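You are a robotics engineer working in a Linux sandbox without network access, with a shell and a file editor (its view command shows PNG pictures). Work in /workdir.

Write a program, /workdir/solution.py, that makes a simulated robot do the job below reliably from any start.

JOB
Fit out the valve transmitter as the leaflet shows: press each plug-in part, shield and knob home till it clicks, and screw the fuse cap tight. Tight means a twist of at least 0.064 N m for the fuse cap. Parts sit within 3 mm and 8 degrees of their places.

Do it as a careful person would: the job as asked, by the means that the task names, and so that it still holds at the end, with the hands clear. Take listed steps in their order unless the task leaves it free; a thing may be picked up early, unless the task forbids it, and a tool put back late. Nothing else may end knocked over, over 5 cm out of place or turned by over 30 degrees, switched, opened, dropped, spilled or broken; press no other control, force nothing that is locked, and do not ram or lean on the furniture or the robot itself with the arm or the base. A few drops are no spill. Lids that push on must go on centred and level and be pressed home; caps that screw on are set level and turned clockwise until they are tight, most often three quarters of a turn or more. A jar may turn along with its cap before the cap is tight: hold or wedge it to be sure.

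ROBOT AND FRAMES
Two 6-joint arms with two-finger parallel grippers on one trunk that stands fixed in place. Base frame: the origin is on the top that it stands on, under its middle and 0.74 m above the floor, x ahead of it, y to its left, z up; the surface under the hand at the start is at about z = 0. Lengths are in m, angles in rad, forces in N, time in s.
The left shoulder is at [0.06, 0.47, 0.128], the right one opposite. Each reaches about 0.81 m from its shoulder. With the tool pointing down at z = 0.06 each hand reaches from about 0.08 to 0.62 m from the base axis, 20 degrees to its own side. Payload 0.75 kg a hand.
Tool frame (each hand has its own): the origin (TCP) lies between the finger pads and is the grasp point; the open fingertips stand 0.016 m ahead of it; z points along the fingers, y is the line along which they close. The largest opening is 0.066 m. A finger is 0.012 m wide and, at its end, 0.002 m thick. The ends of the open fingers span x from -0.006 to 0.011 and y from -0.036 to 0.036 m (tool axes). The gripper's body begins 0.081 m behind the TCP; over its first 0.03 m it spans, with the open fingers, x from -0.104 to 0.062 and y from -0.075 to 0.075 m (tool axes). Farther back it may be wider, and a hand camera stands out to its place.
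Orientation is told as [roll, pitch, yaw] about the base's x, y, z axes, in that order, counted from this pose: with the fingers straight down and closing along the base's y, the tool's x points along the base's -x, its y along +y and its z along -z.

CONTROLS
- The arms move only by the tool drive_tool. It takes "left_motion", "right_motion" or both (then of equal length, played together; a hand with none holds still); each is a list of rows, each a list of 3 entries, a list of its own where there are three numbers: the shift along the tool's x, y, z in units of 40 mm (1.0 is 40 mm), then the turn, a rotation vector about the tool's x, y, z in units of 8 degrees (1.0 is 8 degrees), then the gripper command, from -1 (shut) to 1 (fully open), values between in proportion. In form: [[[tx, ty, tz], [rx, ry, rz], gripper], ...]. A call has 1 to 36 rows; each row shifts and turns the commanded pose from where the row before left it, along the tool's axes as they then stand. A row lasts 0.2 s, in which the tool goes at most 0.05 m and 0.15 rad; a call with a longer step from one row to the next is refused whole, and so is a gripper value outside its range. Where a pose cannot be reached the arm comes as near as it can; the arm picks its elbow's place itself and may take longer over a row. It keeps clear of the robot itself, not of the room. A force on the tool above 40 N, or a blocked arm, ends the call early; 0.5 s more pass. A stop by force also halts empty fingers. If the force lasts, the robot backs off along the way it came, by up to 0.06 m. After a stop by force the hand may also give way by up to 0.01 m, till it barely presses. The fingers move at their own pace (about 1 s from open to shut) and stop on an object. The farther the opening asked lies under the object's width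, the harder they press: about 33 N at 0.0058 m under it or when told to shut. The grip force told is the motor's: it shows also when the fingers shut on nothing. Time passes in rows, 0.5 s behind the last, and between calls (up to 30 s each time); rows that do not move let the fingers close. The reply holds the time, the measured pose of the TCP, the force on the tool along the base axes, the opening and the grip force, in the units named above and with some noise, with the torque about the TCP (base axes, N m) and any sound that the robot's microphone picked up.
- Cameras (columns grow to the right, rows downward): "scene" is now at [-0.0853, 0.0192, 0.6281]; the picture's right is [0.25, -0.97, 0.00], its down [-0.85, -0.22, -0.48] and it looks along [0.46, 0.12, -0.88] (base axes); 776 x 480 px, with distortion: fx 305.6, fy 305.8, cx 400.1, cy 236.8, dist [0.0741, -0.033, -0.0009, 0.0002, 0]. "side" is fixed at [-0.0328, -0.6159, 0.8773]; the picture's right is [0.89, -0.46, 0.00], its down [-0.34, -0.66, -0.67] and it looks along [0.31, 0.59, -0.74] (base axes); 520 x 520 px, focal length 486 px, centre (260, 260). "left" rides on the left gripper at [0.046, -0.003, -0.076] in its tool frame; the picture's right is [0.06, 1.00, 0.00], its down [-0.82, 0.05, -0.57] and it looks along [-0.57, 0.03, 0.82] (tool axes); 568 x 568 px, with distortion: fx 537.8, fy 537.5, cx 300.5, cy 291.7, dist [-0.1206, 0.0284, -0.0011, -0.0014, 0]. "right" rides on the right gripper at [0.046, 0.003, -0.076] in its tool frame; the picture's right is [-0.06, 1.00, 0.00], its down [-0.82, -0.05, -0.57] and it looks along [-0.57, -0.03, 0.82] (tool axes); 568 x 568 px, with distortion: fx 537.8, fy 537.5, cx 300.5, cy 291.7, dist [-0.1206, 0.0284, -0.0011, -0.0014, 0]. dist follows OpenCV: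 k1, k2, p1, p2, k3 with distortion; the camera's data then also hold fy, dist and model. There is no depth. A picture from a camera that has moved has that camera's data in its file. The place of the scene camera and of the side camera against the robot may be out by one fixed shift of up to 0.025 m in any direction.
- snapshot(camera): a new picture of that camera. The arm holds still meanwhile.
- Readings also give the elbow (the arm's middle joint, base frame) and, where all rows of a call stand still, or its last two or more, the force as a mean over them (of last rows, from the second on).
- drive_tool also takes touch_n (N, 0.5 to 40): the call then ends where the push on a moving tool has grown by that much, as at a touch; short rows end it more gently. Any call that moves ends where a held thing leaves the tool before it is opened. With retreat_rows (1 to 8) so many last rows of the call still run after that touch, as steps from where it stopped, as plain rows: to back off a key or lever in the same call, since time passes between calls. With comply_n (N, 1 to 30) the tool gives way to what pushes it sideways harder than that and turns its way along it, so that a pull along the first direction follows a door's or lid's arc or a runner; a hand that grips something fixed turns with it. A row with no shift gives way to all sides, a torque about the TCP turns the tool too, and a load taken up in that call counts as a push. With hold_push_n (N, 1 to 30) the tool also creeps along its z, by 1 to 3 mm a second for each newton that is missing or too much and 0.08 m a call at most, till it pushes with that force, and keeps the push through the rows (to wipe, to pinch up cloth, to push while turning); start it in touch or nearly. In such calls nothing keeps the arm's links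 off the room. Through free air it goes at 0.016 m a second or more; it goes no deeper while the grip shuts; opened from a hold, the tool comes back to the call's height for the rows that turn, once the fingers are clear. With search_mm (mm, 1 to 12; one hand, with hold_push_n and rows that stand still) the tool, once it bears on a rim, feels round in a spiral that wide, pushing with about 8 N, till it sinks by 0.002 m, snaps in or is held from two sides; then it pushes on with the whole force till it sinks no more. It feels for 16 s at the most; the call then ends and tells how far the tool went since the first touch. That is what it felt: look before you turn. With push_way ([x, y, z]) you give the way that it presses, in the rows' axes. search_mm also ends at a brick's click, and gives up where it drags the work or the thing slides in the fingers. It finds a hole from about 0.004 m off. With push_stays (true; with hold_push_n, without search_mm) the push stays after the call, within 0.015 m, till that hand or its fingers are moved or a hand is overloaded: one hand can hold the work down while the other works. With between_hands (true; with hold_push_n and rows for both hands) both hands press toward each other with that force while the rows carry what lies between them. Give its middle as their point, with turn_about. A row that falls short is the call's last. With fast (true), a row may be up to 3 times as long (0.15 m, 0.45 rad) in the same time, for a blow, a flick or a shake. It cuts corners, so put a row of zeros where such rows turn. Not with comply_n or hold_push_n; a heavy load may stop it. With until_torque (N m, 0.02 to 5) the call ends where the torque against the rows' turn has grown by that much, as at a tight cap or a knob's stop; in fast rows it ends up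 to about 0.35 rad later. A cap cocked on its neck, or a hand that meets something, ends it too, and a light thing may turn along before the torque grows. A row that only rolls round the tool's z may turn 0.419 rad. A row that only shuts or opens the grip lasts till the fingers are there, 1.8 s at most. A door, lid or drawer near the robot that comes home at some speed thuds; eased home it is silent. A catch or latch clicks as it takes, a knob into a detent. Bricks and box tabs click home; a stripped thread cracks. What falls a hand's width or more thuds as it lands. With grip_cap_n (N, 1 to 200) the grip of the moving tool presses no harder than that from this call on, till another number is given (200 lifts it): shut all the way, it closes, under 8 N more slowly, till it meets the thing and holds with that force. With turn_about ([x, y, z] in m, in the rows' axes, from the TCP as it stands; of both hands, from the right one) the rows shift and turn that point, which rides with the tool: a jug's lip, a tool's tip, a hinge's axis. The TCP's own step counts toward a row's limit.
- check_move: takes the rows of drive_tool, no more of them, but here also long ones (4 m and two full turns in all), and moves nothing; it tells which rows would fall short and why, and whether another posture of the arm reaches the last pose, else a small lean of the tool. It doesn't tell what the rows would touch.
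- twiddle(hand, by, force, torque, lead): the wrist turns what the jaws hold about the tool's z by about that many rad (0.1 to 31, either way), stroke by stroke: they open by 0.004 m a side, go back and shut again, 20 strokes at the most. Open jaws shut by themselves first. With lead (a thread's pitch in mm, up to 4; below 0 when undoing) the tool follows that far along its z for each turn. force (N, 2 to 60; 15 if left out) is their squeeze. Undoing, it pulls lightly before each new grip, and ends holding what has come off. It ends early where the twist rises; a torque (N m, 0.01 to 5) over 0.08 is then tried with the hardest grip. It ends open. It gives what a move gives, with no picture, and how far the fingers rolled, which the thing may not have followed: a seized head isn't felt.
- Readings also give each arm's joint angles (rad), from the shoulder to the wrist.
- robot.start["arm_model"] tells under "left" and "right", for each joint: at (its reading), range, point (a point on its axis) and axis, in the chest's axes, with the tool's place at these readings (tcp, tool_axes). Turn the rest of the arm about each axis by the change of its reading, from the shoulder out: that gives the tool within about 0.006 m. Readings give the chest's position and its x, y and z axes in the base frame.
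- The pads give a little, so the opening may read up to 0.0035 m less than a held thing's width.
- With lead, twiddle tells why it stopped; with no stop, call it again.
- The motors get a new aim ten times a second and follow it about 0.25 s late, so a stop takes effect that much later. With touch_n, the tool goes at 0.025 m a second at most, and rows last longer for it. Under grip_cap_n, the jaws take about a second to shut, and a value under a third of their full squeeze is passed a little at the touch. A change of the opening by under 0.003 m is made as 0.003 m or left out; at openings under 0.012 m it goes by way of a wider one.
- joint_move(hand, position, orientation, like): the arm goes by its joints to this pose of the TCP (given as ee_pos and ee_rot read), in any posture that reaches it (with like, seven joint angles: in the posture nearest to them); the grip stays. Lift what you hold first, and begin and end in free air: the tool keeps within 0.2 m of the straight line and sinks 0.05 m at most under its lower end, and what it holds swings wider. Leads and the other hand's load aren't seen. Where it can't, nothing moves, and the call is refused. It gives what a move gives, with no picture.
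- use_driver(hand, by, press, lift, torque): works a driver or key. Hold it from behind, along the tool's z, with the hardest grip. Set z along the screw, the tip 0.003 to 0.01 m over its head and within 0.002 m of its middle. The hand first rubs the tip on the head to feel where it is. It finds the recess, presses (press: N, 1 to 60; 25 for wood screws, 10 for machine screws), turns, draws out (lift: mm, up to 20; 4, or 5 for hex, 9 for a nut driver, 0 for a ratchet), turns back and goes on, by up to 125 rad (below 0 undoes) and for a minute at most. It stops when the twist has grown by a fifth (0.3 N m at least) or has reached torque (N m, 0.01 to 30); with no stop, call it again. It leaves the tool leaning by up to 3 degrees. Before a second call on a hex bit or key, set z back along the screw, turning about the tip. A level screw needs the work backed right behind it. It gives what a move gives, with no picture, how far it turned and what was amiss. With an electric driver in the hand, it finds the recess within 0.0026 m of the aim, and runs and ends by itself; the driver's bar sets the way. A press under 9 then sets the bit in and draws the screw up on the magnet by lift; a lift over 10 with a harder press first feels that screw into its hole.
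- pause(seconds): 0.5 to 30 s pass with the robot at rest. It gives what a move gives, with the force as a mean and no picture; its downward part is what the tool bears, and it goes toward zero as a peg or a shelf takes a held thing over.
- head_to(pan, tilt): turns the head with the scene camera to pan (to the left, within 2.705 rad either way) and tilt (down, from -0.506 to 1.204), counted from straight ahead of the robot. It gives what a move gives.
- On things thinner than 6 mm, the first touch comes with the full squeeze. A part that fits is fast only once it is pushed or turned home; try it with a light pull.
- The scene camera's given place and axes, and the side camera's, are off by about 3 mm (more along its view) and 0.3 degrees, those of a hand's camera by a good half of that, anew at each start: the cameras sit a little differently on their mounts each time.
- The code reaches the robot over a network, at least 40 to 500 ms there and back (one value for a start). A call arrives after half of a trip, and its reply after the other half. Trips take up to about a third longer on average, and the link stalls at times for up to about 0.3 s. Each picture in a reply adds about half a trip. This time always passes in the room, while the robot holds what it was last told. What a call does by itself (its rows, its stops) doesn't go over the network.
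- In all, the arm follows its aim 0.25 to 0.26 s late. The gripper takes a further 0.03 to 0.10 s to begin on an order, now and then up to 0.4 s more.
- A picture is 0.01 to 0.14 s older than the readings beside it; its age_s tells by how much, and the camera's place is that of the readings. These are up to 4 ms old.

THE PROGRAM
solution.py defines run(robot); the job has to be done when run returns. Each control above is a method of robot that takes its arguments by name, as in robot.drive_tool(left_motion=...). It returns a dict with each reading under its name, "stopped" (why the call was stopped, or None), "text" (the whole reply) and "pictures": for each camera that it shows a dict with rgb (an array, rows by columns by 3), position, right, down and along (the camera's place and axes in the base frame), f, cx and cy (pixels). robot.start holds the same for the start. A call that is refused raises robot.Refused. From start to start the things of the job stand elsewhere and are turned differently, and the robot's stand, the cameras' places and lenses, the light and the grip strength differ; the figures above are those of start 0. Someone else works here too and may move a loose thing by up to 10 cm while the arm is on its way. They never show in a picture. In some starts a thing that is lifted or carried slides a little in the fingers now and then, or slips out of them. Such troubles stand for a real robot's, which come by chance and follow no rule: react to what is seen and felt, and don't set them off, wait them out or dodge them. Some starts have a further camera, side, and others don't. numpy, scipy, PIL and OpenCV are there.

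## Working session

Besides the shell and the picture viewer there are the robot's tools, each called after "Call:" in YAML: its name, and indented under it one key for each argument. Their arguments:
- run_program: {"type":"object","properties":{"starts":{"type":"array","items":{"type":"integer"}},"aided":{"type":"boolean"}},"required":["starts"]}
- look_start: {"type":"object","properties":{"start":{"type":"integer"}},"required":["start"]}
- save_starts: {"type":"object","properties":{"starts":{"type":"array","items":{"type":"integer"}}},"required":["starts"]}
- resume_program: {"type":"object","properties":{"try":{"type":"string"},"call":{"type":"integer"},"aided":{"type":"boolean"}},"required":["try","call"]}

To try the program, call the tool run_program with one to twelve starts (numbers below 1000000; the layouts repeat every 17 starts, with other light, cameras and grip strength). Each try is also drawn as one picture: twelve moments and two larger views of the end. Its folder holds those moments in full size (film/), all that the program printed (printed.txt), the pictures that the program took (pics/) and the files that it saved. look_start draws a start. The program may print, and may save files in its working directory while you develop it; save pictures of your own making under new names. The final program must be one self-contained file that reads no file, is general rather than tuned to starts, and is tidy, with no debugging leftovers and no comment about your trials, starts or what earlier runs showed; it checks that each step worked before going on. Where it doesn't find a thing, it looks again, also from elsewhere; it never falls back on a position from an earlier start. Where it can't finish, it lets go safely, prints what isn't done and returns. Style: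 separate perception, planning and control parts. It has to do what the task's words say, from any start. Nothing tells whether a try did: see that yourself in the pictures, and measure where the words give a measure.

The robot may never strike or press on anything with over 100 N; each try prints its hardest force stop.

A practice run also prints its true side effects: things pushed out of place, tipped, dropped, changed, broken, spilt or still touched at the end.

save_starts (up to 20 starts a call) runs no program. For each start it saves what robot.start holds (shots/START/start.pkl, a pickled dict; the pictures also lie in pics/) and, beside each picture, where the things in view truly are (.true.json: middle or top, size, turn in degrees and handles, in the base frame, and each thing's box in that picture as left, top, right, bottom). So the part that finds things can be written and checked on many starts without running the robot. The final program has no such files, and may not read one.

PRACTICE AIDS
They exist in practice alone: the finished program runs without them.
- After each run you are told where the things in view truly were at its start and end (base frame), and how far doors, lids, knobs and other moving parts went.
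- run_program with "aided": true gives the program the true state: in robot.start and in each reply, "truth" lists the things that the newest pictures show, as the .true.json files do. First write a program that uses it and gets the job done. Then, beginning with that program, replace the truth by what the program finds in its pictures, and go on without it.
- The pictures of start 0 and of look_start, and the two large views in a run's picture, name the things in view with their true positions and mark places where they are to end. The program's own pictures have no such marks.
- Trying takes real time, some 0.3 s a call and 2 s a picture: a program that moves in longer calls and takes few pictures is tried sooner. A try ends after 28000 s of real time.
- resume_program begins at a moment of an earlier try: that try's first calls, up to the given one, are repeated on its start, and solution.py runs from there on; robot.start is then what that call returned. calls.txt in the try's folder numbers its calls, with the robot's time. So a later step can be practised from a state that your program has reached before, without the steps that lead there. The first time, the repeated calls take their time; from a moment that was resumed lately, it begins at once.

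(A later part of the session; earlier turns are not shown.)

```bash
cd /workdir && wc -l src/* && ls dev
```

```text
   115 src/a_geometry.py
   123 src/b_robot.py
    99 src/c_outline.py
   103 src/d_chassis.py
   227 src/e_parts.py
   199 src/f_vision.py
   129 src/h_calibration.py
   280 src/i_detect.py
    81 src/k_bench.py
   155 src/m_paths.py
   100 src/n_views.py
   137 src/o_grasps.py
   176 src/p_routes.py
   175 src/r_arm.py
   174 src/t_crew.py
   342 src/u_handle.py
    82 src/w_job.py
  2697 total
__pycache__
ba.py
build.py
cal1.py
chas.py
data.py
edge.py
job.py
kin.py
lib.py
mont.py
rec.py
resume.txt
state.py
t1.py
t10.py
t11.py
t12.py
t13.py
t14.py
t15.py
t16.py
t17.py
t18.py
t19.py
t2.py
t20.py
t21.py
t22.py
t23.py
t24.py
t25.py
t26.py
t27.py
t28.py
t3.py
t4.py
t5.py
t6.py
t7.py
t8.py
t9.py
truth.py
v.py
x1.py
x10.py
x11.py
x2.py
x3.py
x4.py
x5.py
x6.py
x7.py
x8.py
x9.py
```

```bash
cd /workdir && cat src/a_geometry.py src/b_robot.py
```

```text
"""Fits out the valve transmitter with both arms.

Parts of the program: geometry, descriptions of the robot and of the things,
perception, planning, control, and the job that ties them together.
Lengths are in metres and angles in radians, except in tables marked as mm.
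"""
import functools
import itertools
from collections import Counter
from dataclasses import dataclass, replace

import cv2
import numpy as np
from scipy.optimize import least_squares
from scipy.spatial.transform import Rotation

MM = 0.001
DEG = np.pi / 180
X, Y, Z = range(3)
UP = np.array([0.0, 0.0, 1.0])


# ======================================================================
# Geometry: poses are 4 x 4 matrices, and may be stacked
# ======================================================================

def shift(x=0.0, y=0.0, z=0.0):
    x, y, z = np.broadcast_arrays(x, y, z)
    pose = np.tile(np.eye(4), x.shape + (1, 1))
    pose[..., 0, 3], pose[..., 1, 3], pose[..., 2, 3] = x, y, z
    return pose


def spin(axis, angle):
    angle = np.asarray(angle, float)
    i, j = (axis + 1) % 3, (axis + 2) % 3
    pose = np.tile(np.eye(4), angle.shape + (1, 1))
    pose[..., i, i] = pose[..., j, j] = np.cos(angle)
    pose[..., j, i] = np.sin(angle)
    pose[..., i, j] = -np.sin(angle)
    return pose


def make_pose(axes, place):
    pose = np.eye(4)
    pose[:3, :3], pose[:3, 3] = axes, place
    return pose


def inverse(pose):
    result = np.zeros_like(pose)
    result[..., :3, :3] = np.swapaxes(pose[..., :3, :3], -1, -2)
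    result[..., :3, 3:] = -result[..., :3, :3] @ pose[..., :3, 3:]
    result[..., 3, 3] = 1
    return result


def move_points(pose, points):
    """Points (n, 3) carried by a pose, or by each pose of a stack."""
    return points @ np.swapaxes(pose[..., :3, :3], -1, -2) + pose[..., None, :3, 3]


def from_vector(vector):
    """The pose for a shift and a rotation vector, six numbers in all."""
    return make_pose(cv2.Rodrigues(np.array(vector[3:], float))[0], vector[:3])


def to_vector(pose):
    return np.r_[pose[:3, 3], Rotation.from_matrix(pose[:3, :3]).as_rotvec()]


def unit(vector):
    return vector / (np.linalg.norm(vector, axis=-1, keepdims=True) + 1e-12)


def angle_between(a, b):
    return np.arctan2(np.linalg.norm(np.cross(a, b)), np.dot(a, b))


def aligned(pose, axis, direction, about=None):
    """The pose turned the shortest way until one of its axes lies along a direction."""
    about = pose[:3, 3] if about is None else about
    turn = unit(np.cross(pose[:3, axis], direction)) * angle_between(pose[:3, axis], direction)
    return shift(*about) @ from_vector(np.r_[0, 0, 0, turn]) @ shift(*-about) @ pose


def blend(start, end, share):
    """The pose a share of the straight way from start to end."""
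    return start @ from_vector(share * to_vector(inverse(start) @ end))


class Solid:
    """A box, or a cylinder round its own z axis, that the arms keep clear of."""

    def __init__(self, pose, half, is_round=False):
        self.pose, self.half, self.is_round = pose, np.array(half, float), is_round
        self.extent = np.abs(pose[:3, :3]) @ self.half

    @classmethod
    def box(cls, frame, xs, ys, zs):
        bounds = np.array([xs, ys, zs])
        return cls(frame @ shift(*bounds.mean(1)), np.abs(bounds[:, 1] - bounds[:, 0]) / 2)

    @classmethod
    def post(cls, frame, radius, bottom, top):
        return cls(frame @ shift(z=(bottom + top) / 2), (radius, radius, (top - bottom) / 2), True)

    def distance(self, points):
        """Signed distance of points from the surface."""
        local = np.abs((points - self.pose[:3, 3]) @ self.pose[:3, :3])
        if self.is_round:
            beyond = np.stack([np.hypot(local[..., 0], local[..., 1]), local[..., 2]], -1) - self.half[1:]
        else:
            beyond = local - self.half
        return np.linalg.norm(np.maximum(beyond, 0), axis=-1) + np.minimum(beyond.max(-1), 0)


# ======================================================================
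# The robot: kinematics and outline
# ======================================================================

SIDES = ("left", "right")
OTHER_SIDE = {"left": "right", "right": "left"}
SHOULDER = {"left": np.array([0.06, 0.47, 0.128]), "right": np.array([0.06, -0.47, 0.128])}
JOINT_SIGN = {"left": np.array([-1.0, 1, 1, -1, 1, -1]), "right": np.ones(6)}
ELBOW = (0.05955, 0.0, 0.3)
FOREARM = 0.3
HAND = 0.1997
FULL_OPENING = 0.066
FINGERS_DOWN = np.diag([-1.0, 1.0, -1.0, 1.0])
# The wrist is only ever bent one way, so that no path crosses its straight posture.
JOINT_RANGE = {
    "left": np.array([(-1.335, -1.3, 0.3, -3.0, 0.25, -3.0), (1.1, 1.18, 2.95, 3.0, 2.17, 3.0)]),
    "right": np.array([(-1.1, -1.3, 0.3, -3.0, 0.25, -3.0), (1.335, 1.18, 2.95, 3.0, 2.17, 3.0)])}


class Kinematics:
    """An arm's links; `seating` is how its base is shifted and tilted from where it should be."""

    def __init__(self, side, seating=np.eye(4)):
        self.side = side
        self.base = shift(*SHOULDER[side]) @ seating

    def links(self, q):
        """Poses of the upper arm, the forearm and the tool at joint angles q (..., 6)."""
        upper = self.base @ spin(Z, q[..., 0]) @ spin(Y, q[..., 1])
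        fore = upper @ shift(*ELBOW) @ spin(Y, q[..., 2] - np.pi / 2)
        wrist = fore @ shift(x=FOREARM) @ spin(X, q[..., 3]) @ spin(Y, q[..., 4]) @ spin(X, q[..., 5])
        return upper, fore, wrist @ shift(x=HAND) @ spin(Y, np.pi / 2)

    def tool(self, q):
        return self.links(q)[2]

    def joints(self, tool):
        """Joint angles for tool poses; nan where the wrist is out of reach."""
        tool = inverse(self.base) @ tool
        wrist = tool[..., :3, 3] - HAND * tool[..., :3, Z]
        out = np.hypot(wrist[..., X], wrist[..., Y])
        span = np.hypot(out, wrist[..., Z])
        upper, slant = np.hypot(ELBOW[X], ELBOW[Z]), np.arctan2(ELBOW[X], ELBOW[Z])
        with np.errstate(invalid="ignore", divide="ignore"):
            at_shoulder = np.arccos((upper ** 2 + span ** 2 - FOREARM ** 2) / (2 * upper * span))
            at_elbow = np.arccos((upper ** 2 + FOREARM ** 2 - span ** 2) / (2 * upper * FOREARM))
            waist = np.arctan2(wrist[..., Y], wrist[..., X])
            shoulder = np.pi / 2 - np.arctan2(wrist[..., Z], out) - at_shoulder - slant
            elbow = np.pi - at_elbow + slant
            rest = inverse(spin(Z, waist) @ spin(Y, shoulder + elbow - np.pi / 2)) @ tool @ spin(Y, -np.pi / 2)
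            return np.stack([waist, shoulder, elbow, np.arctan2(rest[..., 1, 0], -rest[..., 2, 0]),
                             np.arccos(np.clip(rest[..., 0, 0], -1, 1)),
                             np.arctan2(rest[..., 0, 1], rest[..., 0, 2])], -1)

    def axes(self, q):
        """Direction of each joint's axis, and a point on it."""
        upper, fore, tool = self.links(q)
        wrist = (fore @ shift(x=FOREARM))[:3, 3]
        pitch = (fore @ spin(X, q[3]))[:3, Y]
        axes = np.array([self.base[:3, Z], upper[:3, Y], fore[:3, Y], fore[:3, X], pitch, tool[:3, Z]])
        return axes, np.array([upper[:3, 3], upper[:3, 3], fore[:3, 3], wrist, wrist, wrist])

    def jacobian(self, q, point):
        """Shift of a point on the tool, and the tool's turn, per radian of each joint."""
        axes, origins = self.axes(q)
        return np.c_[np.cross(axes, point - origins), axes].T

    def gravity_torque(self, q):
        upper, fore, tool = self.links(q)
        axes, origins = self.axes(q)
        links = ((0.79, upper @ (0.02, 0, 0.2, 1), 2), (0.85, fore @ (0.2, 0, 0, 1), 3),
                 (0.75, tool @ (-0.008, 0, -0.105, 1), 6))
        torque = np.zeros(6)
        for mass, centre, carriers in links:
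            moments = np.cross(centre[:3] - origins, -9.81 * mass * UP)
            torque[:carriers] += (moments * axes).sum(1)[:carriers]
        return torque


NOMINAL = {side: Kinematics(side) for side in SIDES}


def ball_row(start, end, count, radius):
    return np.c_[np.linspace(start, end, count), np.full(count, radius)]


# A finger's cross-sections in the tool frame (mm): z, least x, most x, thickness.
FINGER = np.array([(16, -6, 11, 2), (12, -6, 11.5, 3.8), (8, -6, 12, 5.5), (4, -6.5, 12.5, 7.3), (0, -7, 13, 9),
                   (-5, -9.5, 14, 11), (-11, -12, 15, 14), (-20, -17, 17, 18), (-30, -22, 22, 22),
                   (-41, -28, 27, 26), (-55, -30, 30, 27), (-70, -30, 30, 27)]) * MM
# Balls (x, y, z, radius) that cover the links, with the clearance they are to keep.
UPPER_ARM_BALLS = ball_row((0, 0, 0.11), (0, 0, 0.29), 5, 0.052)
FOREARM_BALLS = np.r_[ball_row((0, 0, 0), (0.06, 0, 0), 2, 0.06), ball_row((0.11, 0, 0), (0.3, 0, 0), 6, 0.047)]
GRIPPER_BALLS = np.concatenate([
    ball_row((-0.014, -0.066, -0.087), (-0.014, 0.066, -0.087), 8, 0.019),
    ball_row((0.012, -0.066, -0.087), (0.012, 0.066, -0.087), 8, 0.019),
    ball_row((0.054, 0, -0.085), (0.03, 0, -0.1), 2, 0.02),
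    ball_row((-0.093, -0.012, -0.106), (-0.093, 0.012, -0.106), 2, 0.022),
    ball_row((-0.082, 0, -0.124), (-0.05, 0, -0.122), 2, 0.034),
    ball_row((-0.01, 0, -0.12), (0, 0, -0.17), 3, 0.04)])


def finger_balls(opening):
    rows = []
    for z, least, most, thickness in FINGER:
        radius = thickness / 2
        for sign in (-1, 1):
            y = sign * (opening / 2 + radius)
            ends = (least + radius, y, min(z, 0.015)), (most - radius, y, min(z, 0.015))
            rows.append(ball_row(*ends, 3, radius))
    return np.concatenate(rows)


def base_solids(side):
    """An arm's eight-sided foot plate, its turntable, and the girth round that which the robot keeps the hand from."""
    foot = shift(*SHOULDER[side][:2])
    plate = [Solid.box(foot @ spin(Z, k * np.pi / 4), (-0.1035, 0.1035), (-0.043, 0.043), (0, 0.013)) for k in range(4)]
    return plate + [Solid.post(foot, 0.093, 0, 0.18), Solid.post(foot, 0.108, 0.04, 0.09)]


POLE_SOLIDS = [Solid.post(shift(), 0.06, 0, 0.05), Solid.post(shift(), 0.04, 0, 0.8)]
```

```bash
cd /workdir && cat src/c_outline.py src/d_chassis.py src/e_parts.py
```

```text
# ======================================================================
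# Outlines: the edges that a thing shows to a camera (built in mm)
# ======================================================================

def shares(count):
    return (np.arange(count) + 1) / (count + 1)


class Outline:
    """Sample points on sharp edges, round flanks and bevels, and the bodies that hide them."""

    def __init__(self):
        self.edges = np.zeros((0, 6))
        self.flanks = np.zeros((0, 5))
        self.bevels = np.zeros((0, 13))
        self.tubes = np.zeros((0, 6))
        self.boxes = np.zeros((0, 2, 3))

    def circle(self, x, y, z, radius, count=24):
        angle = (np.arange(count) + 0.5) * 2 * np.pi / count
        c, s, zero = np.cos(angle), np.sin(angle), np.zeros(count)
        self.edges = np.r_[self.edges, np.c_[np.c_[x + radius * c, y + radius * s, z + zero] * MM, -s, c, zero]]

    def line(self, start, end, count):
        run = np.subtract(end, start)
        points = (start + shares(count)[:, None] * run) * MM
        self.edges = np.r_[self.edges, np.c_[points, np.tile(unit(run), (count, 1))]]

    def rectangle(self, x, y, z, half_x, half_y, spacing=4):
        for sign in (-1, 1):
            self.line((x - half_x, y + sign * half_y, z), (x + half_x, y + sign * half_y, z), int(2 * half_x / spacing))
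            self.line((x + sign * half_x, y - half_y, z), (x + sign * half_x, y + half_y, z), int(2 * half_y / spacing))

    def flank(self, x, y, lower, upper, count):
        """The side of a cone between two (radius, height) pairs."""
        (r0, z0), (r1, z1) = lower, upper
        rows = [np.r_[np.array([x, y, z0 + t * (z1 - z0), r0 + t * (r1 - r0)]) * MM, (r1 - r0) / (z1 - z0)]
                for t in shares(count)]
        self.flanks = np.r_[self.flanks, rows]

    def tube(self, x, y, bottom, top, inner, outer):
        self.tubes = np.r_[self.tubes, [np.array([x, y, bottom, top, inner, outer]) * MM]]

    def box(self, low, high):
        self.boxes = np.r_[self.boxes, [np.array([low, high]) * MM]]

    def block(self, low, high, radius, spacing):
        """A box with rounded edges."""
        low, high, axes, rows = np.array(low, float), np.array(high, float), np.eye(3), []
        self.box(low + 0.3 * radius, high - 0.3 * radius)
        for k, a, b in itertools.product(range(3), (-1, 1), (-1, 1)):
            first, second = a * axes[(k + 1) % 3], b * axes[(k + 2) % 3]
            for t in shares(int((high[k] - low[k]) / spacing)):
                point = (low + high) / 2 + (first + second) * ((high - low) / 2 - radius)
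                point[k] = low[k] + t * (high[k] - low[k])
                rows.append(np.r_[point * MM, axes[k], first, second, radius * MM])
        self.bevels = np.r_[self.bevels, rows]

    def seen_from(self, eye):
        """Points and directions of the edges that are in sight from a place in the thing's frame."""
        points, directions = [self.edges[:, :3]], [self.edges[:, 3:]]
        x, y, z, radius, slope = self.flanks.T
        grazing = (radius + slope * (eye[Z] - z)) / (np.hypot(eye[X] - x, eye[Y] - y) + 1e-9)
        for sign in (-1, 1):
            angle = np.arctan2(eye[Y] - y, eye[X] - x) + sign * np.arccos(np.clip(grazing, -1, 1))
            c, s, shows = np.cos(angle), np.sin(angle), np.abs(grazing) < 1
            points.append(np.c_[x + radius * c, y + radius * s, z][shows])
            directions.append(np.c_[slope * c, slope * s, np.ones(len(c))][shows])
        centre, along, first, second, radius = np.split(self.bevels, [3, 6, 9, 12], axis=1)
        normal = unit(np.cross(along, eye - centre))
        normal *= np.sign((normal * (first + second)).sum(1))[:, None]
        shows = ((normal * first).sum(1) > 0) & ((normal * second).sum(1) > 0)
        points = np.concatenate(points + [(centre + radius * normal)[shows]])
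        directions = np.concatenate(directions + [along[shows]])
        shows = ~self.hides(points, eye)
        return points[shows], directions[shows]

    def hides(self, points, eye, slack=0.15 * MM):
        """Which points lie behind this thing; a negative slack counts near misses too."""
        ray = eye - points
        ray[np.abs(ray) < 1e-9] = 1e-9
        hidden = np.zeros(len(points), bool)
        if len(self.tubes):
            x, y, bottom, top, inner, outer = self.tubes.T
            px, py, pz = points[:, :1] - x, points[:, 1:2] - y, points[:, 2:]
            dx, dy, dz = ray[:, :1], ray[:, 1:2], ray[:, 2:]
            a, b = (bottom + slack - pz) / dz, (top - slack - pz) / dz
            enter, leave = np.maximum(np.minimum(a, b), 0), np.minimum(np.maximum(a, b), 1)
            nearest = np.clip(-(px * dx + py * dy) / (dx * dx + dy * dy), enter, leave)
            least, at_entry, at_exit = (np.hypot(px + t * dx, py + t * dy) for t in (nearest, enter, leave))
            in_wall = (least < outer - slack) & (np.maximum(at_entry, at_exit) > inner + slack)
            hidden |= ((leave > enter) & in_wall).any(1)
        if len(self.boxes):
            a = (self.boxes[:, 0] + slack - points[:, None]) / ray[:, None]
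            b = (self.boxes[:, 1] - slack - points[:, None]) / ray[:, None]
            hidden |= (np.maximum(np.minimum(a, b).max(2), 0) < np.minimum(np.maximum(a, b).min(2), 1)).any(1)
        return hidden


# ======================================================================
# The transmitter, in mm: x to the back, y to the left, z up from its top
# ======================================================================

DECK_HEIGHT = 0.051
CHAMFER = 1.45
BODY = (-94.8, -149.9, -44.3), (94.8, 149.9, 0)
FOOTPRINT = (-94.8, -149.9, -50), BODY[1]
TRANSFORMER = (29.7, 63, -2), (74.8, 136.6, 60)
TRANSFORMER_BELLS = (18.3, 72.8, 10), (86.3, 126.8, 50)
# x, y, outer radius, inner radius, height
COIL_SOCKET = (56, -114, 18.85, 15.35, 17)
OUTPUT_SOCKETS = [(56, y, 20.55, 16.7, 19) for y in (-48, 18)]
SMALL_SOCKETS = [(-6, y, 13.5, 10.85, 16) for y in (18, -40, -98)]
FUSE_HOLDER = (-12, 124, 8.9, 5.5, 21.9)
SHAFTS = [(-64, y, 3, 0, 15) for y in (-50, -112)]
ROUND_SOCKETS = [COIL_SOCKET, *OUTPUT_SOCKETS, *SMALL_SOCKETS, FUSE_HOLDER]
# x, y, inner half sizes along x and y, wall, height
RELAY_SOCKET = (-12, 72, 14.35, 14.35, 3.05, 12.8)
CRYSTAL_SOCKETS = {colour: (-62, y, 4.85, 9.85, 3.1, 10) for colour, y in (("red", 118), ("yellow", 68), ("blue", 18))}
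SQUARE_SOCKETS = [RELAY_SOCKET, *CRYSTAL_SOCKETS.values()]


def chassis_outline():
    outline = Outline()
    outline.block(*BODY, 3, 8)
    outline.block(*TRANSFORMER, 4.7, 5.5)
    outline.box(*TRANSFORMER_BELLS)
    for x, y, outer, inner, height in ROUND_SOCKETS:
        for z, radius in ((height, outer), (height - CHAMFER, inner), (0, outer), (0, inner)):
            outline.circle(x, y, z, radius, int(1.7 * outer))
        outline.flank(x, y, (outer, 0), (outer, height), 3)
        outline.tube(x, y, 0, height - CHAMFER, inner, outer)
        outline.tube(x, y, 0, height, inner + CHAMFER, outer)
    for x, y, half_x, half_y, wall, height in SQUARE_SOCKETS:
        for z, grown in ((height, wall), (height - CHAMFER, 0), (0, wall), (0, 0)):
            outline.rectangle(x, y, z, half_x + grown, half_y + grown)
        left, right, back, front = y + half_y + wall, y - half_y - wall, x + half_x + wall, x - half_x - wall
        for thickness, top in ((wall, height - CHAMFER), (wall - CHAMFER, height)):
            outline.box((front, right, 0), (front + thickness, left, top))
            outline.box((back - thickness, right, 0), (back, left, top))
            outline.box((front, right, 0), (back, right + thickness, top))
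            outline.box((front, left - thickness, 0), (back, left, top))
    for x, y, radius, _, height in SHAFTS:
        outline.circle(x, y, height, radius, 8)
        outline.flank(x, y, (radius, 3), (radius, height), 3)
        outline.tube(x, y, 0, height, 0, radius)
    return outline


CHASSIS_OUTLINE = chassis_outline()

# What stands round the transmitter, in the same frame: corners of boxes.
RACKS = [((-72, 180, -50), (72, 330, -28.5)), ((-87, -360, -50), (17, -180, -33))]
# The racks' holes for each kind of part: x, y, height of the rim.
RACK_FLOOR = -44.5
RACK_HOLES = {"coil": [(-36, 293, -28.5)], "output valve": [(36, 219, -28.5), (36, 293, -28.5)],
              "relay": [(-36, 219, -28.5)], "small valve": [(-5, y, -33) for y in (-215, -270, -325)],
              "fuse": [(-65, -342, -33)]}
RACK_HOLES |= {colour + " crystal": [(-65, y, -33) for y in (-204, -252, -300)] for colour in CRYSTAL_SOCKETS}
WALLS = [((-700, 610, -50), (700, 900, 900)), ((395, -900, -50), (700, 900, 900))]
TABLE = (-390, -600), (380, 600)
# The leaflet's frame lies at the middle of its lower edge, x up the sheet.
LEAFLET_SIZE = 300, 420
LEAFLET_LEAN = 60 * DEG


def box_solid(frame, corners):
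    return Solid.box(frame, *np.transpose(corners) * MM)


def chassis_solids(chassis):
    boxes = [FOOTPRINT, TRANSFORMER, TRANSFORMER_BELLS, *RACKS, *WALLS]
    boxes += [((x - half_x - wall, y - half_y - wall, 0), (x + half_x + wall, y + half_y + wall, height))
              for x, y, half_x, half_y, wall, height in SQUARE_SOCKETS]
    posts = [Solid.post(chassis @ shift(x * MM, y * MM), outer * MM, 0, height * MM)
             for x, y, outer, _, height in ROUND_SOCKETS + SHAFTS]
    return [box_solid(chassis, corners) for corners in boxes] + posts


def leaflet_solid(leaflet, margin=4):
    length, width = LEAFLET_SIZE
    return box_solid(leaflet, ((-10, -width / 2 - margin, -170), (length + margin, width / 2 + margin, margin)))


def screen_outline(boxes):
    outline = Outline()
    for corners in boxes:
        outline.box(*corners)
    return outline


def leaflet_outline():
    length, width = LEAFLET_SIZE
    outline = screen_outline([((1, 1 - width / 2, -170), (length - 1, width / 2 - 1, -1))])
    outline.rectangle(length / 2, 0, 0, length / 2, width / 2, 6)
    return outline


LEAFLET_OUTLINE = leaflet_outline()
BULK_OUTLINE = screen_outline([FOOTPRINT, TRANSFORMER, TRANSFORMER_BELLS, *RACKS])


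# ======================================================================
# The parts, in mm: the origin at the middle of the foot, z up the part
# ======================================================================

def turned_outline(profile, circles, cores):
    """A round part from its profile of (radius, height) pairs, its circular edges and its opaque lengths."""
    outline = Outline()
    for lower, upper in zip(profile, profile[1:]):
        if upper[1] - lower[1] > 1.8:
            outline.flank(0, 0, lower, upper, int(np.hypot(*np.subtract(upper, lower)) / 2.2) + 1)
    for radius, height in circles:
        outline.circle(0, 0, height, radius, int(2.4 * radius) + 4)
    for radius, bottom, top in cores:
        outline.tube(0, 0, bottom, top, 0, radius)
    return outline


def valve_outline(profile, circles, cores, plate):
    radius, bottom, top = plate
    outline = turned_outline(profile, circles, cores + [plate])
    outline.flank(0, 0, (radius, bottom + 2), (radius, top - 2), int((top - bottom) / 4))
    return outline


def can_outline(half_x, half_y, height, seam=None):
    outline = Outline()
    outline.block((-half_x, -half_y, 0), (half_x, half_y, height), 1.5, 1.8)
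    if seam:
        outline.rectangle(0, 0, seam, half_x, half_y, 3)
    return outline


def marks_on(body, pins=(), pin_length=0, ring=None):
    """Details that show at one end of a part only: pins at (x, y) places, or a ring (radius, height)."""
    outline = Outline()
    outline.tubes, outline.boxes = body.tubes, body.boxes
    for x, y in pins:
        outline.line((x, y, -0.8), (x, y, -pin_length), 4)
    if ring:
        outline.circle(0, 0, ring[1], ring[0], 20)
    return outline


def pin_ring(radius):
    return [(radius * np.cos(angle), radius * np.sin(angle)) for angle in np.arange(16) * np.pi / 8]


@dataclass
class Kind:
    """What a kind of part looks like and where it can be held."""
    name: str
    half: tuple         # half its size along x and y
    height: float
    pins: float
    is_round: bool
    lies: bool          # how it is usually found
    outline: Outline
    colours: list       # (from height, to height, colour)
    marks: Outline = None

    @property
    def bulk(self):
        return self.height * self.half[X] * self.half[Y]


# Colours as the logarithm of red to green, blue to green and brightness, against the table's; then the leeway of each.
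ORANGE = (0.51, -0.41, -0.43), (0.14, 0.17, 0.4)
BROWN = (0.19, 0.02, -0.9), (0.1, 0.1, 0.35)
GLASS = (-0.09, 0.17, -0.42), (0.05, 0.06, 0.25)
SILVER = (-0.07, 0.18, 0.1), (0.05, 0.06, 0.7)
BLACK = (-0.06, 0.15, -1.0), (0.08, 0.09, 0.4)
GREEN = (-0.74, -0.32, -0.5), (0.35, 0.2, 0.35)
STEEL = (-0.06, 0.17, 0.1), (0.06, 0.08, 0.7)
MAROON = (0.76, 0.14, -0.42), (0.3, 0.1, 0.45)
CREAM = (-0.02, 0.02, 0.41), (0.05, 0.07, 0.35)
CRYSTAL_COLOURS = {"red": ((0.87, 0.12, -0.43), (0.35, 0.1, 0.45)), "yellow": ((0.1, -0.95, 0), (0.08, 0.45, 0.45)),
                   "blue": ((-0.41, 0.8, -0.3), (0.25, 0.3, 0.45))}


def describe_kinds():
    coil = turned_outline([(15, 1.6), (15, 21), (15.7, 21), (15.7, 55), (15, 55), (15, 58.4)],
                          [(13.4, 0), (15, 1.6), (15, 58.4), (13.4, 60)], [(13.4, 0, 60), (15, 1.6, 58.4)])
    output = valve_outline([(16.4, 1.5), (16.4, 21.2), (15.7, 21.2), (18, 27.5), (18, 74), (12.9, 82.8), (6.3, 85.2),
                            (4.4, 85.2), (4.4, 95)], [(14.9, 0), (16.4, 1.5), (16.4, 21.2), (3.9, 95.2), (15.5, 31.6),
                                                      (15.5, 68.7)],
                           [(14.9, 0, 2), (16.4, 1.5, 21.2), (3.9, 85, 95.2)], (11.1, 31.6, 68.7))
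    small = valve_outline([(10.5, 1.2), (10.5, 37.5), (5.4, 44.4), (2.1, 47.7)], [(9.3, 0), (9.1, 8.2), (9.1, 33.3)],
                          [(9.3, 0, 3)], (6.7, 8.2, 33.3))
    shield = turned_outline([(15.5, 0), (15.5, 59.5)], [(15.5, 0), (15.5, 59.5)], [(15.5, 0, 59.5)])
    cooler = turned_outline([(12.9, 1), (12.9, 18)], [(12.9, 18), (12.9, 1), (8, 18)], [(12.9, 0, 18)])
    fuse = turned_outline([(5, 1), (5, 37)], [(4.3, 38), (5, 28.4), (5, 9.6), (5, 1)], [(5, 1, 37), (4.3, 0, 38)])
    cap = turned_outline([(12.3, 0), (12.3, 20), (13.1, 20), (13.1, 31)], [(12.3, 0), (13.1, 31)],
                         [(12.3, 0, 20), (13.1, 20, 31)])
    knob = turned_outline([(15.8, 0), (15.8, 2.3), (11.8, 2.3), (11.8, 21)], [(15.8, 0), (15.8, 2.3), (11.8, 21)],
                          [(15.8, 0, 2.3), (11.8, 0, 21)])
    relay, crystal = can_outline(14, 14, 37, 7), can_outline(4.5, 9.5, 24)
    crystal_pins = marks_on(crystal, [(0, side * y) for side in (-1, 1) for y in (5.5, 6.7)], 4)
    kinds = [
        Kind("coil", (15.8, 15.8), 60, 7, True, True, coil, [(4, 56, ORANGE)], marks_on(coil, pin_ring(9), 7)),
        Kind("output valve", (18, 18), 95.2, 9, True, True, output, [(4, 18, BROWN), (35, 65, GLASS)]),
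        Kind("cooler", (12.9, 12.9), 18, 0, True, False, cooler, [(16, 18, SILVER)]),
        Kind("small valve", (10.5, 10.5), 47.7, 6.5, True, True, small, [(12, 30, GLASS)],
             marks_on(small, pin_ring(6), 6.5)),
        Kind("shield", (15.5, 15.5), 59.5, 0, True, True, shield, [(5, 55, BLACK)], marks_on(shield, ring=(5.6, 59.5))),
        Kind("relay", (14, 14), 37, 7, False, True, relay, [(1.5, 5.5, BLACK), (10, 34, GREEN)]),
        Kind("fuse", (5, 5), 38, 0, True, False, fuse, [(30, 37, STEEL)]),
        Kind("fuse cap", (13.1, 13.1), 31, 0, True, False, cap, [(20, 31, MAROON)]),
        Kind("knob", (15.8, 15.8), 21, 0, True, False, knob, [(18, 21, CREAM)])]
    kinds += [Kind(name + " crystal", (4.5, 9.5), 24, 4, False, True, crystal, [(4, 20, colour)], crystal_pins)
              for name, colour in CRYSTAL_COLOURS.items()]
    return {kind.name: kind for kind in kinds}


KINDS = describe_kinds()
PART_COUNTS = {name: 1 for name in KINDS} | {"output valve": 2, "cooler": 2, "small valve": 3, "shield": 3, "knob": 2}


def resting_pose(kind, posture):
    """A part's pose on a table, with the middle of its footprint at the origin."""
    if posture == "standing":
        return np.eye(4)
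    if posture == "upside down":
        return shift(z=kind.height * MM) @ spin(X, np.pi)
    if posture == "lying":
        return shift(-kind.height / 2 * MM, 0, kind.half[X] * MM) @ spin(Y, np.pi / 2)
    return shift(-kind.height / 2 * MM, 0, kind.half[Y] * MM) @ spin(Y, np.pi / 2) @ spin(Z, np.pi / 2)


def postures_of(kind):
    """The ways in which a part can rest on the table, the usual one first."""
    postures = ["lying", "standing"] if kind.lies else ["standing", "lying"]
    if not kind.name.endswith("valve") and kind.name != "fuse":
        postures.append("upside down")
    return postures + ["on edge"] * (kind.half[X] != kind.half[Y])


def end_for_end(kind):
    """Swaps the foot and the top of a part in its own frame."""
    return shift(z=kind.height * MM) @ spin(X, np.pi)


# Round parts that are thinner in places: radius, from height, to height.
STEPPED = {"output valve": [(18, -9, 84), (4.5, 84, 95.2)], "knob": [(11.8, 0, 21), (15.8, 0, 2.3)]}


def part_solids(kind, pose):
    if not kind.is_round:
        return [Solid.box(pose, *[(-half * MM, half * MM) for half in kind.half], (-kind.pins * MM, kind.height * MM))]
    posts = STEPPED.get(kind.name, [(kind.half[X], -kind.pins, kind.height)])
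    return [Solid.post(pose, *np.array(post) * MM) for post in posts]


def part_balls(kind, pose):
    """Balls that cover a part."""
    radius = (kind.half[X] if kind.is_round else np.hypot(*kind.half) * 0.9) * MM
    ends = np.array([(0, 0, -kind.pins * MM + 0.6 * radius), (0, 0, kind.height * MM - 0.6 * radius)])
    return ball_row(*move_points(pose, ends), int(kind.height * MM / radius) + 2, radius)


@dataclass(eq=False)
class Part:
    kind: Kind
    pose: np.ndarray
    posture: str
    score: float = 0.0
    sure: bool = True       # whether its foot is known from its top

    @property
    def middle(self):
        return (self.pose @ (0, 0, self.kind.height / 2 * MM, 1))[:3]

    def solids(self):
        return part_solids(self.kind, self.pose)

    def overlaps(self, other):
        """Whether the two could not both be there."""
        small, big = sorted((self, other), key=lambda part: part.kind.bulk)
        spine = move_points(small.pose, np.linspace(0.1, 0.8, 7)[:, None] * (0, 0, small.kind.height * MM))
        return big.solids()[0].distance(spine).min() - min(small.kind.half) * MM < -0.004


# Where the fingers may hold each kind: from height, to height, and the widths there along y and along x.
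HOLDS = {"coil": (3, 58, (31, 31)), "output valve": (28, 73, (36, 36)), "cooler": (2, 18, (25.8, 25.8)),
         "small valve": (3, 37, (21, 21)), "shield": (2, 59, (31, 31)), "relay": (2, 36, (28, 28)),
         "fuse": (2, 37, (10, 10)), "fuse cap": (3, 31, (25.5, 25.5)), "knob": (5, 21, (23.5, 23.5))}
HOLDS |= {name + " crystal": (1, 23, (19, 9)) for name in CRYSTAL_COLOURS}


@dataclass(eq=False)
class Seat:
    """Where a part is to stand, in mm on the chassis: its foot, and the foot's height at the rim it has to pass."""
    kind: str
    x: float
    y: float
    z: float
    rim: float
    clear: float = 0        # the height of whatever the part has to be lowered over first
    clicks: bool = True

    @property
    def depth(self):
        return (self.rim - self.z) * MM

    @property
    def lift(self):
        """How far above the seat the part is free to move sideways."""
        return (max(self.rim + KINDS[self.kind].pins, self.clear) - self.z) * MM

    def pose(self, chassis):
        return chassis @ shift(self.x * MM, self.y * MM, self.z * MM)


def leaflet_steps():
    """The seats in the order in which the leaflet fills them."""
    def inside(kind, socket, clicks=True):
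        return Seat(kind, *socket[:2], KINDS[kind].pins - 1, socket[-1], clicks=clicks)

    seats = [inside("coil", COIL_SOCKET)] + [inside("output valve", socket) for socket in OUTPUT_SOCKETS]
    seats += [Seat("cooler", *socket[:2], 93.5, 103.3, clicks=False) for socket in OUTPUT_SOCKETS]
    seats += [inside("small valve", socket) for socket in SMALL_SOCKETS]
    seats += [Seat("shield", *socket[:2], -1, socket[-1], 54) for socket in SMALL_SOCKETS]
    seats += [inside("relay", RELAY_SOCKET), inside("fuse", FUSE_HOLDER, False)]
    seats += [Seat("fuse cap", *FUSE_HOLDER[:2], 18.8, FUSE_HOLDER[-1], 38, False)]
    seats += [inside(colour + " crystal", socket) for colour, socket in CRYSTAL_SOCKETS.items()]
    return seats + [Seat("knob", *shaft[:2], 4.6, shaft[-1]) for shaft in SHAFTS]
```

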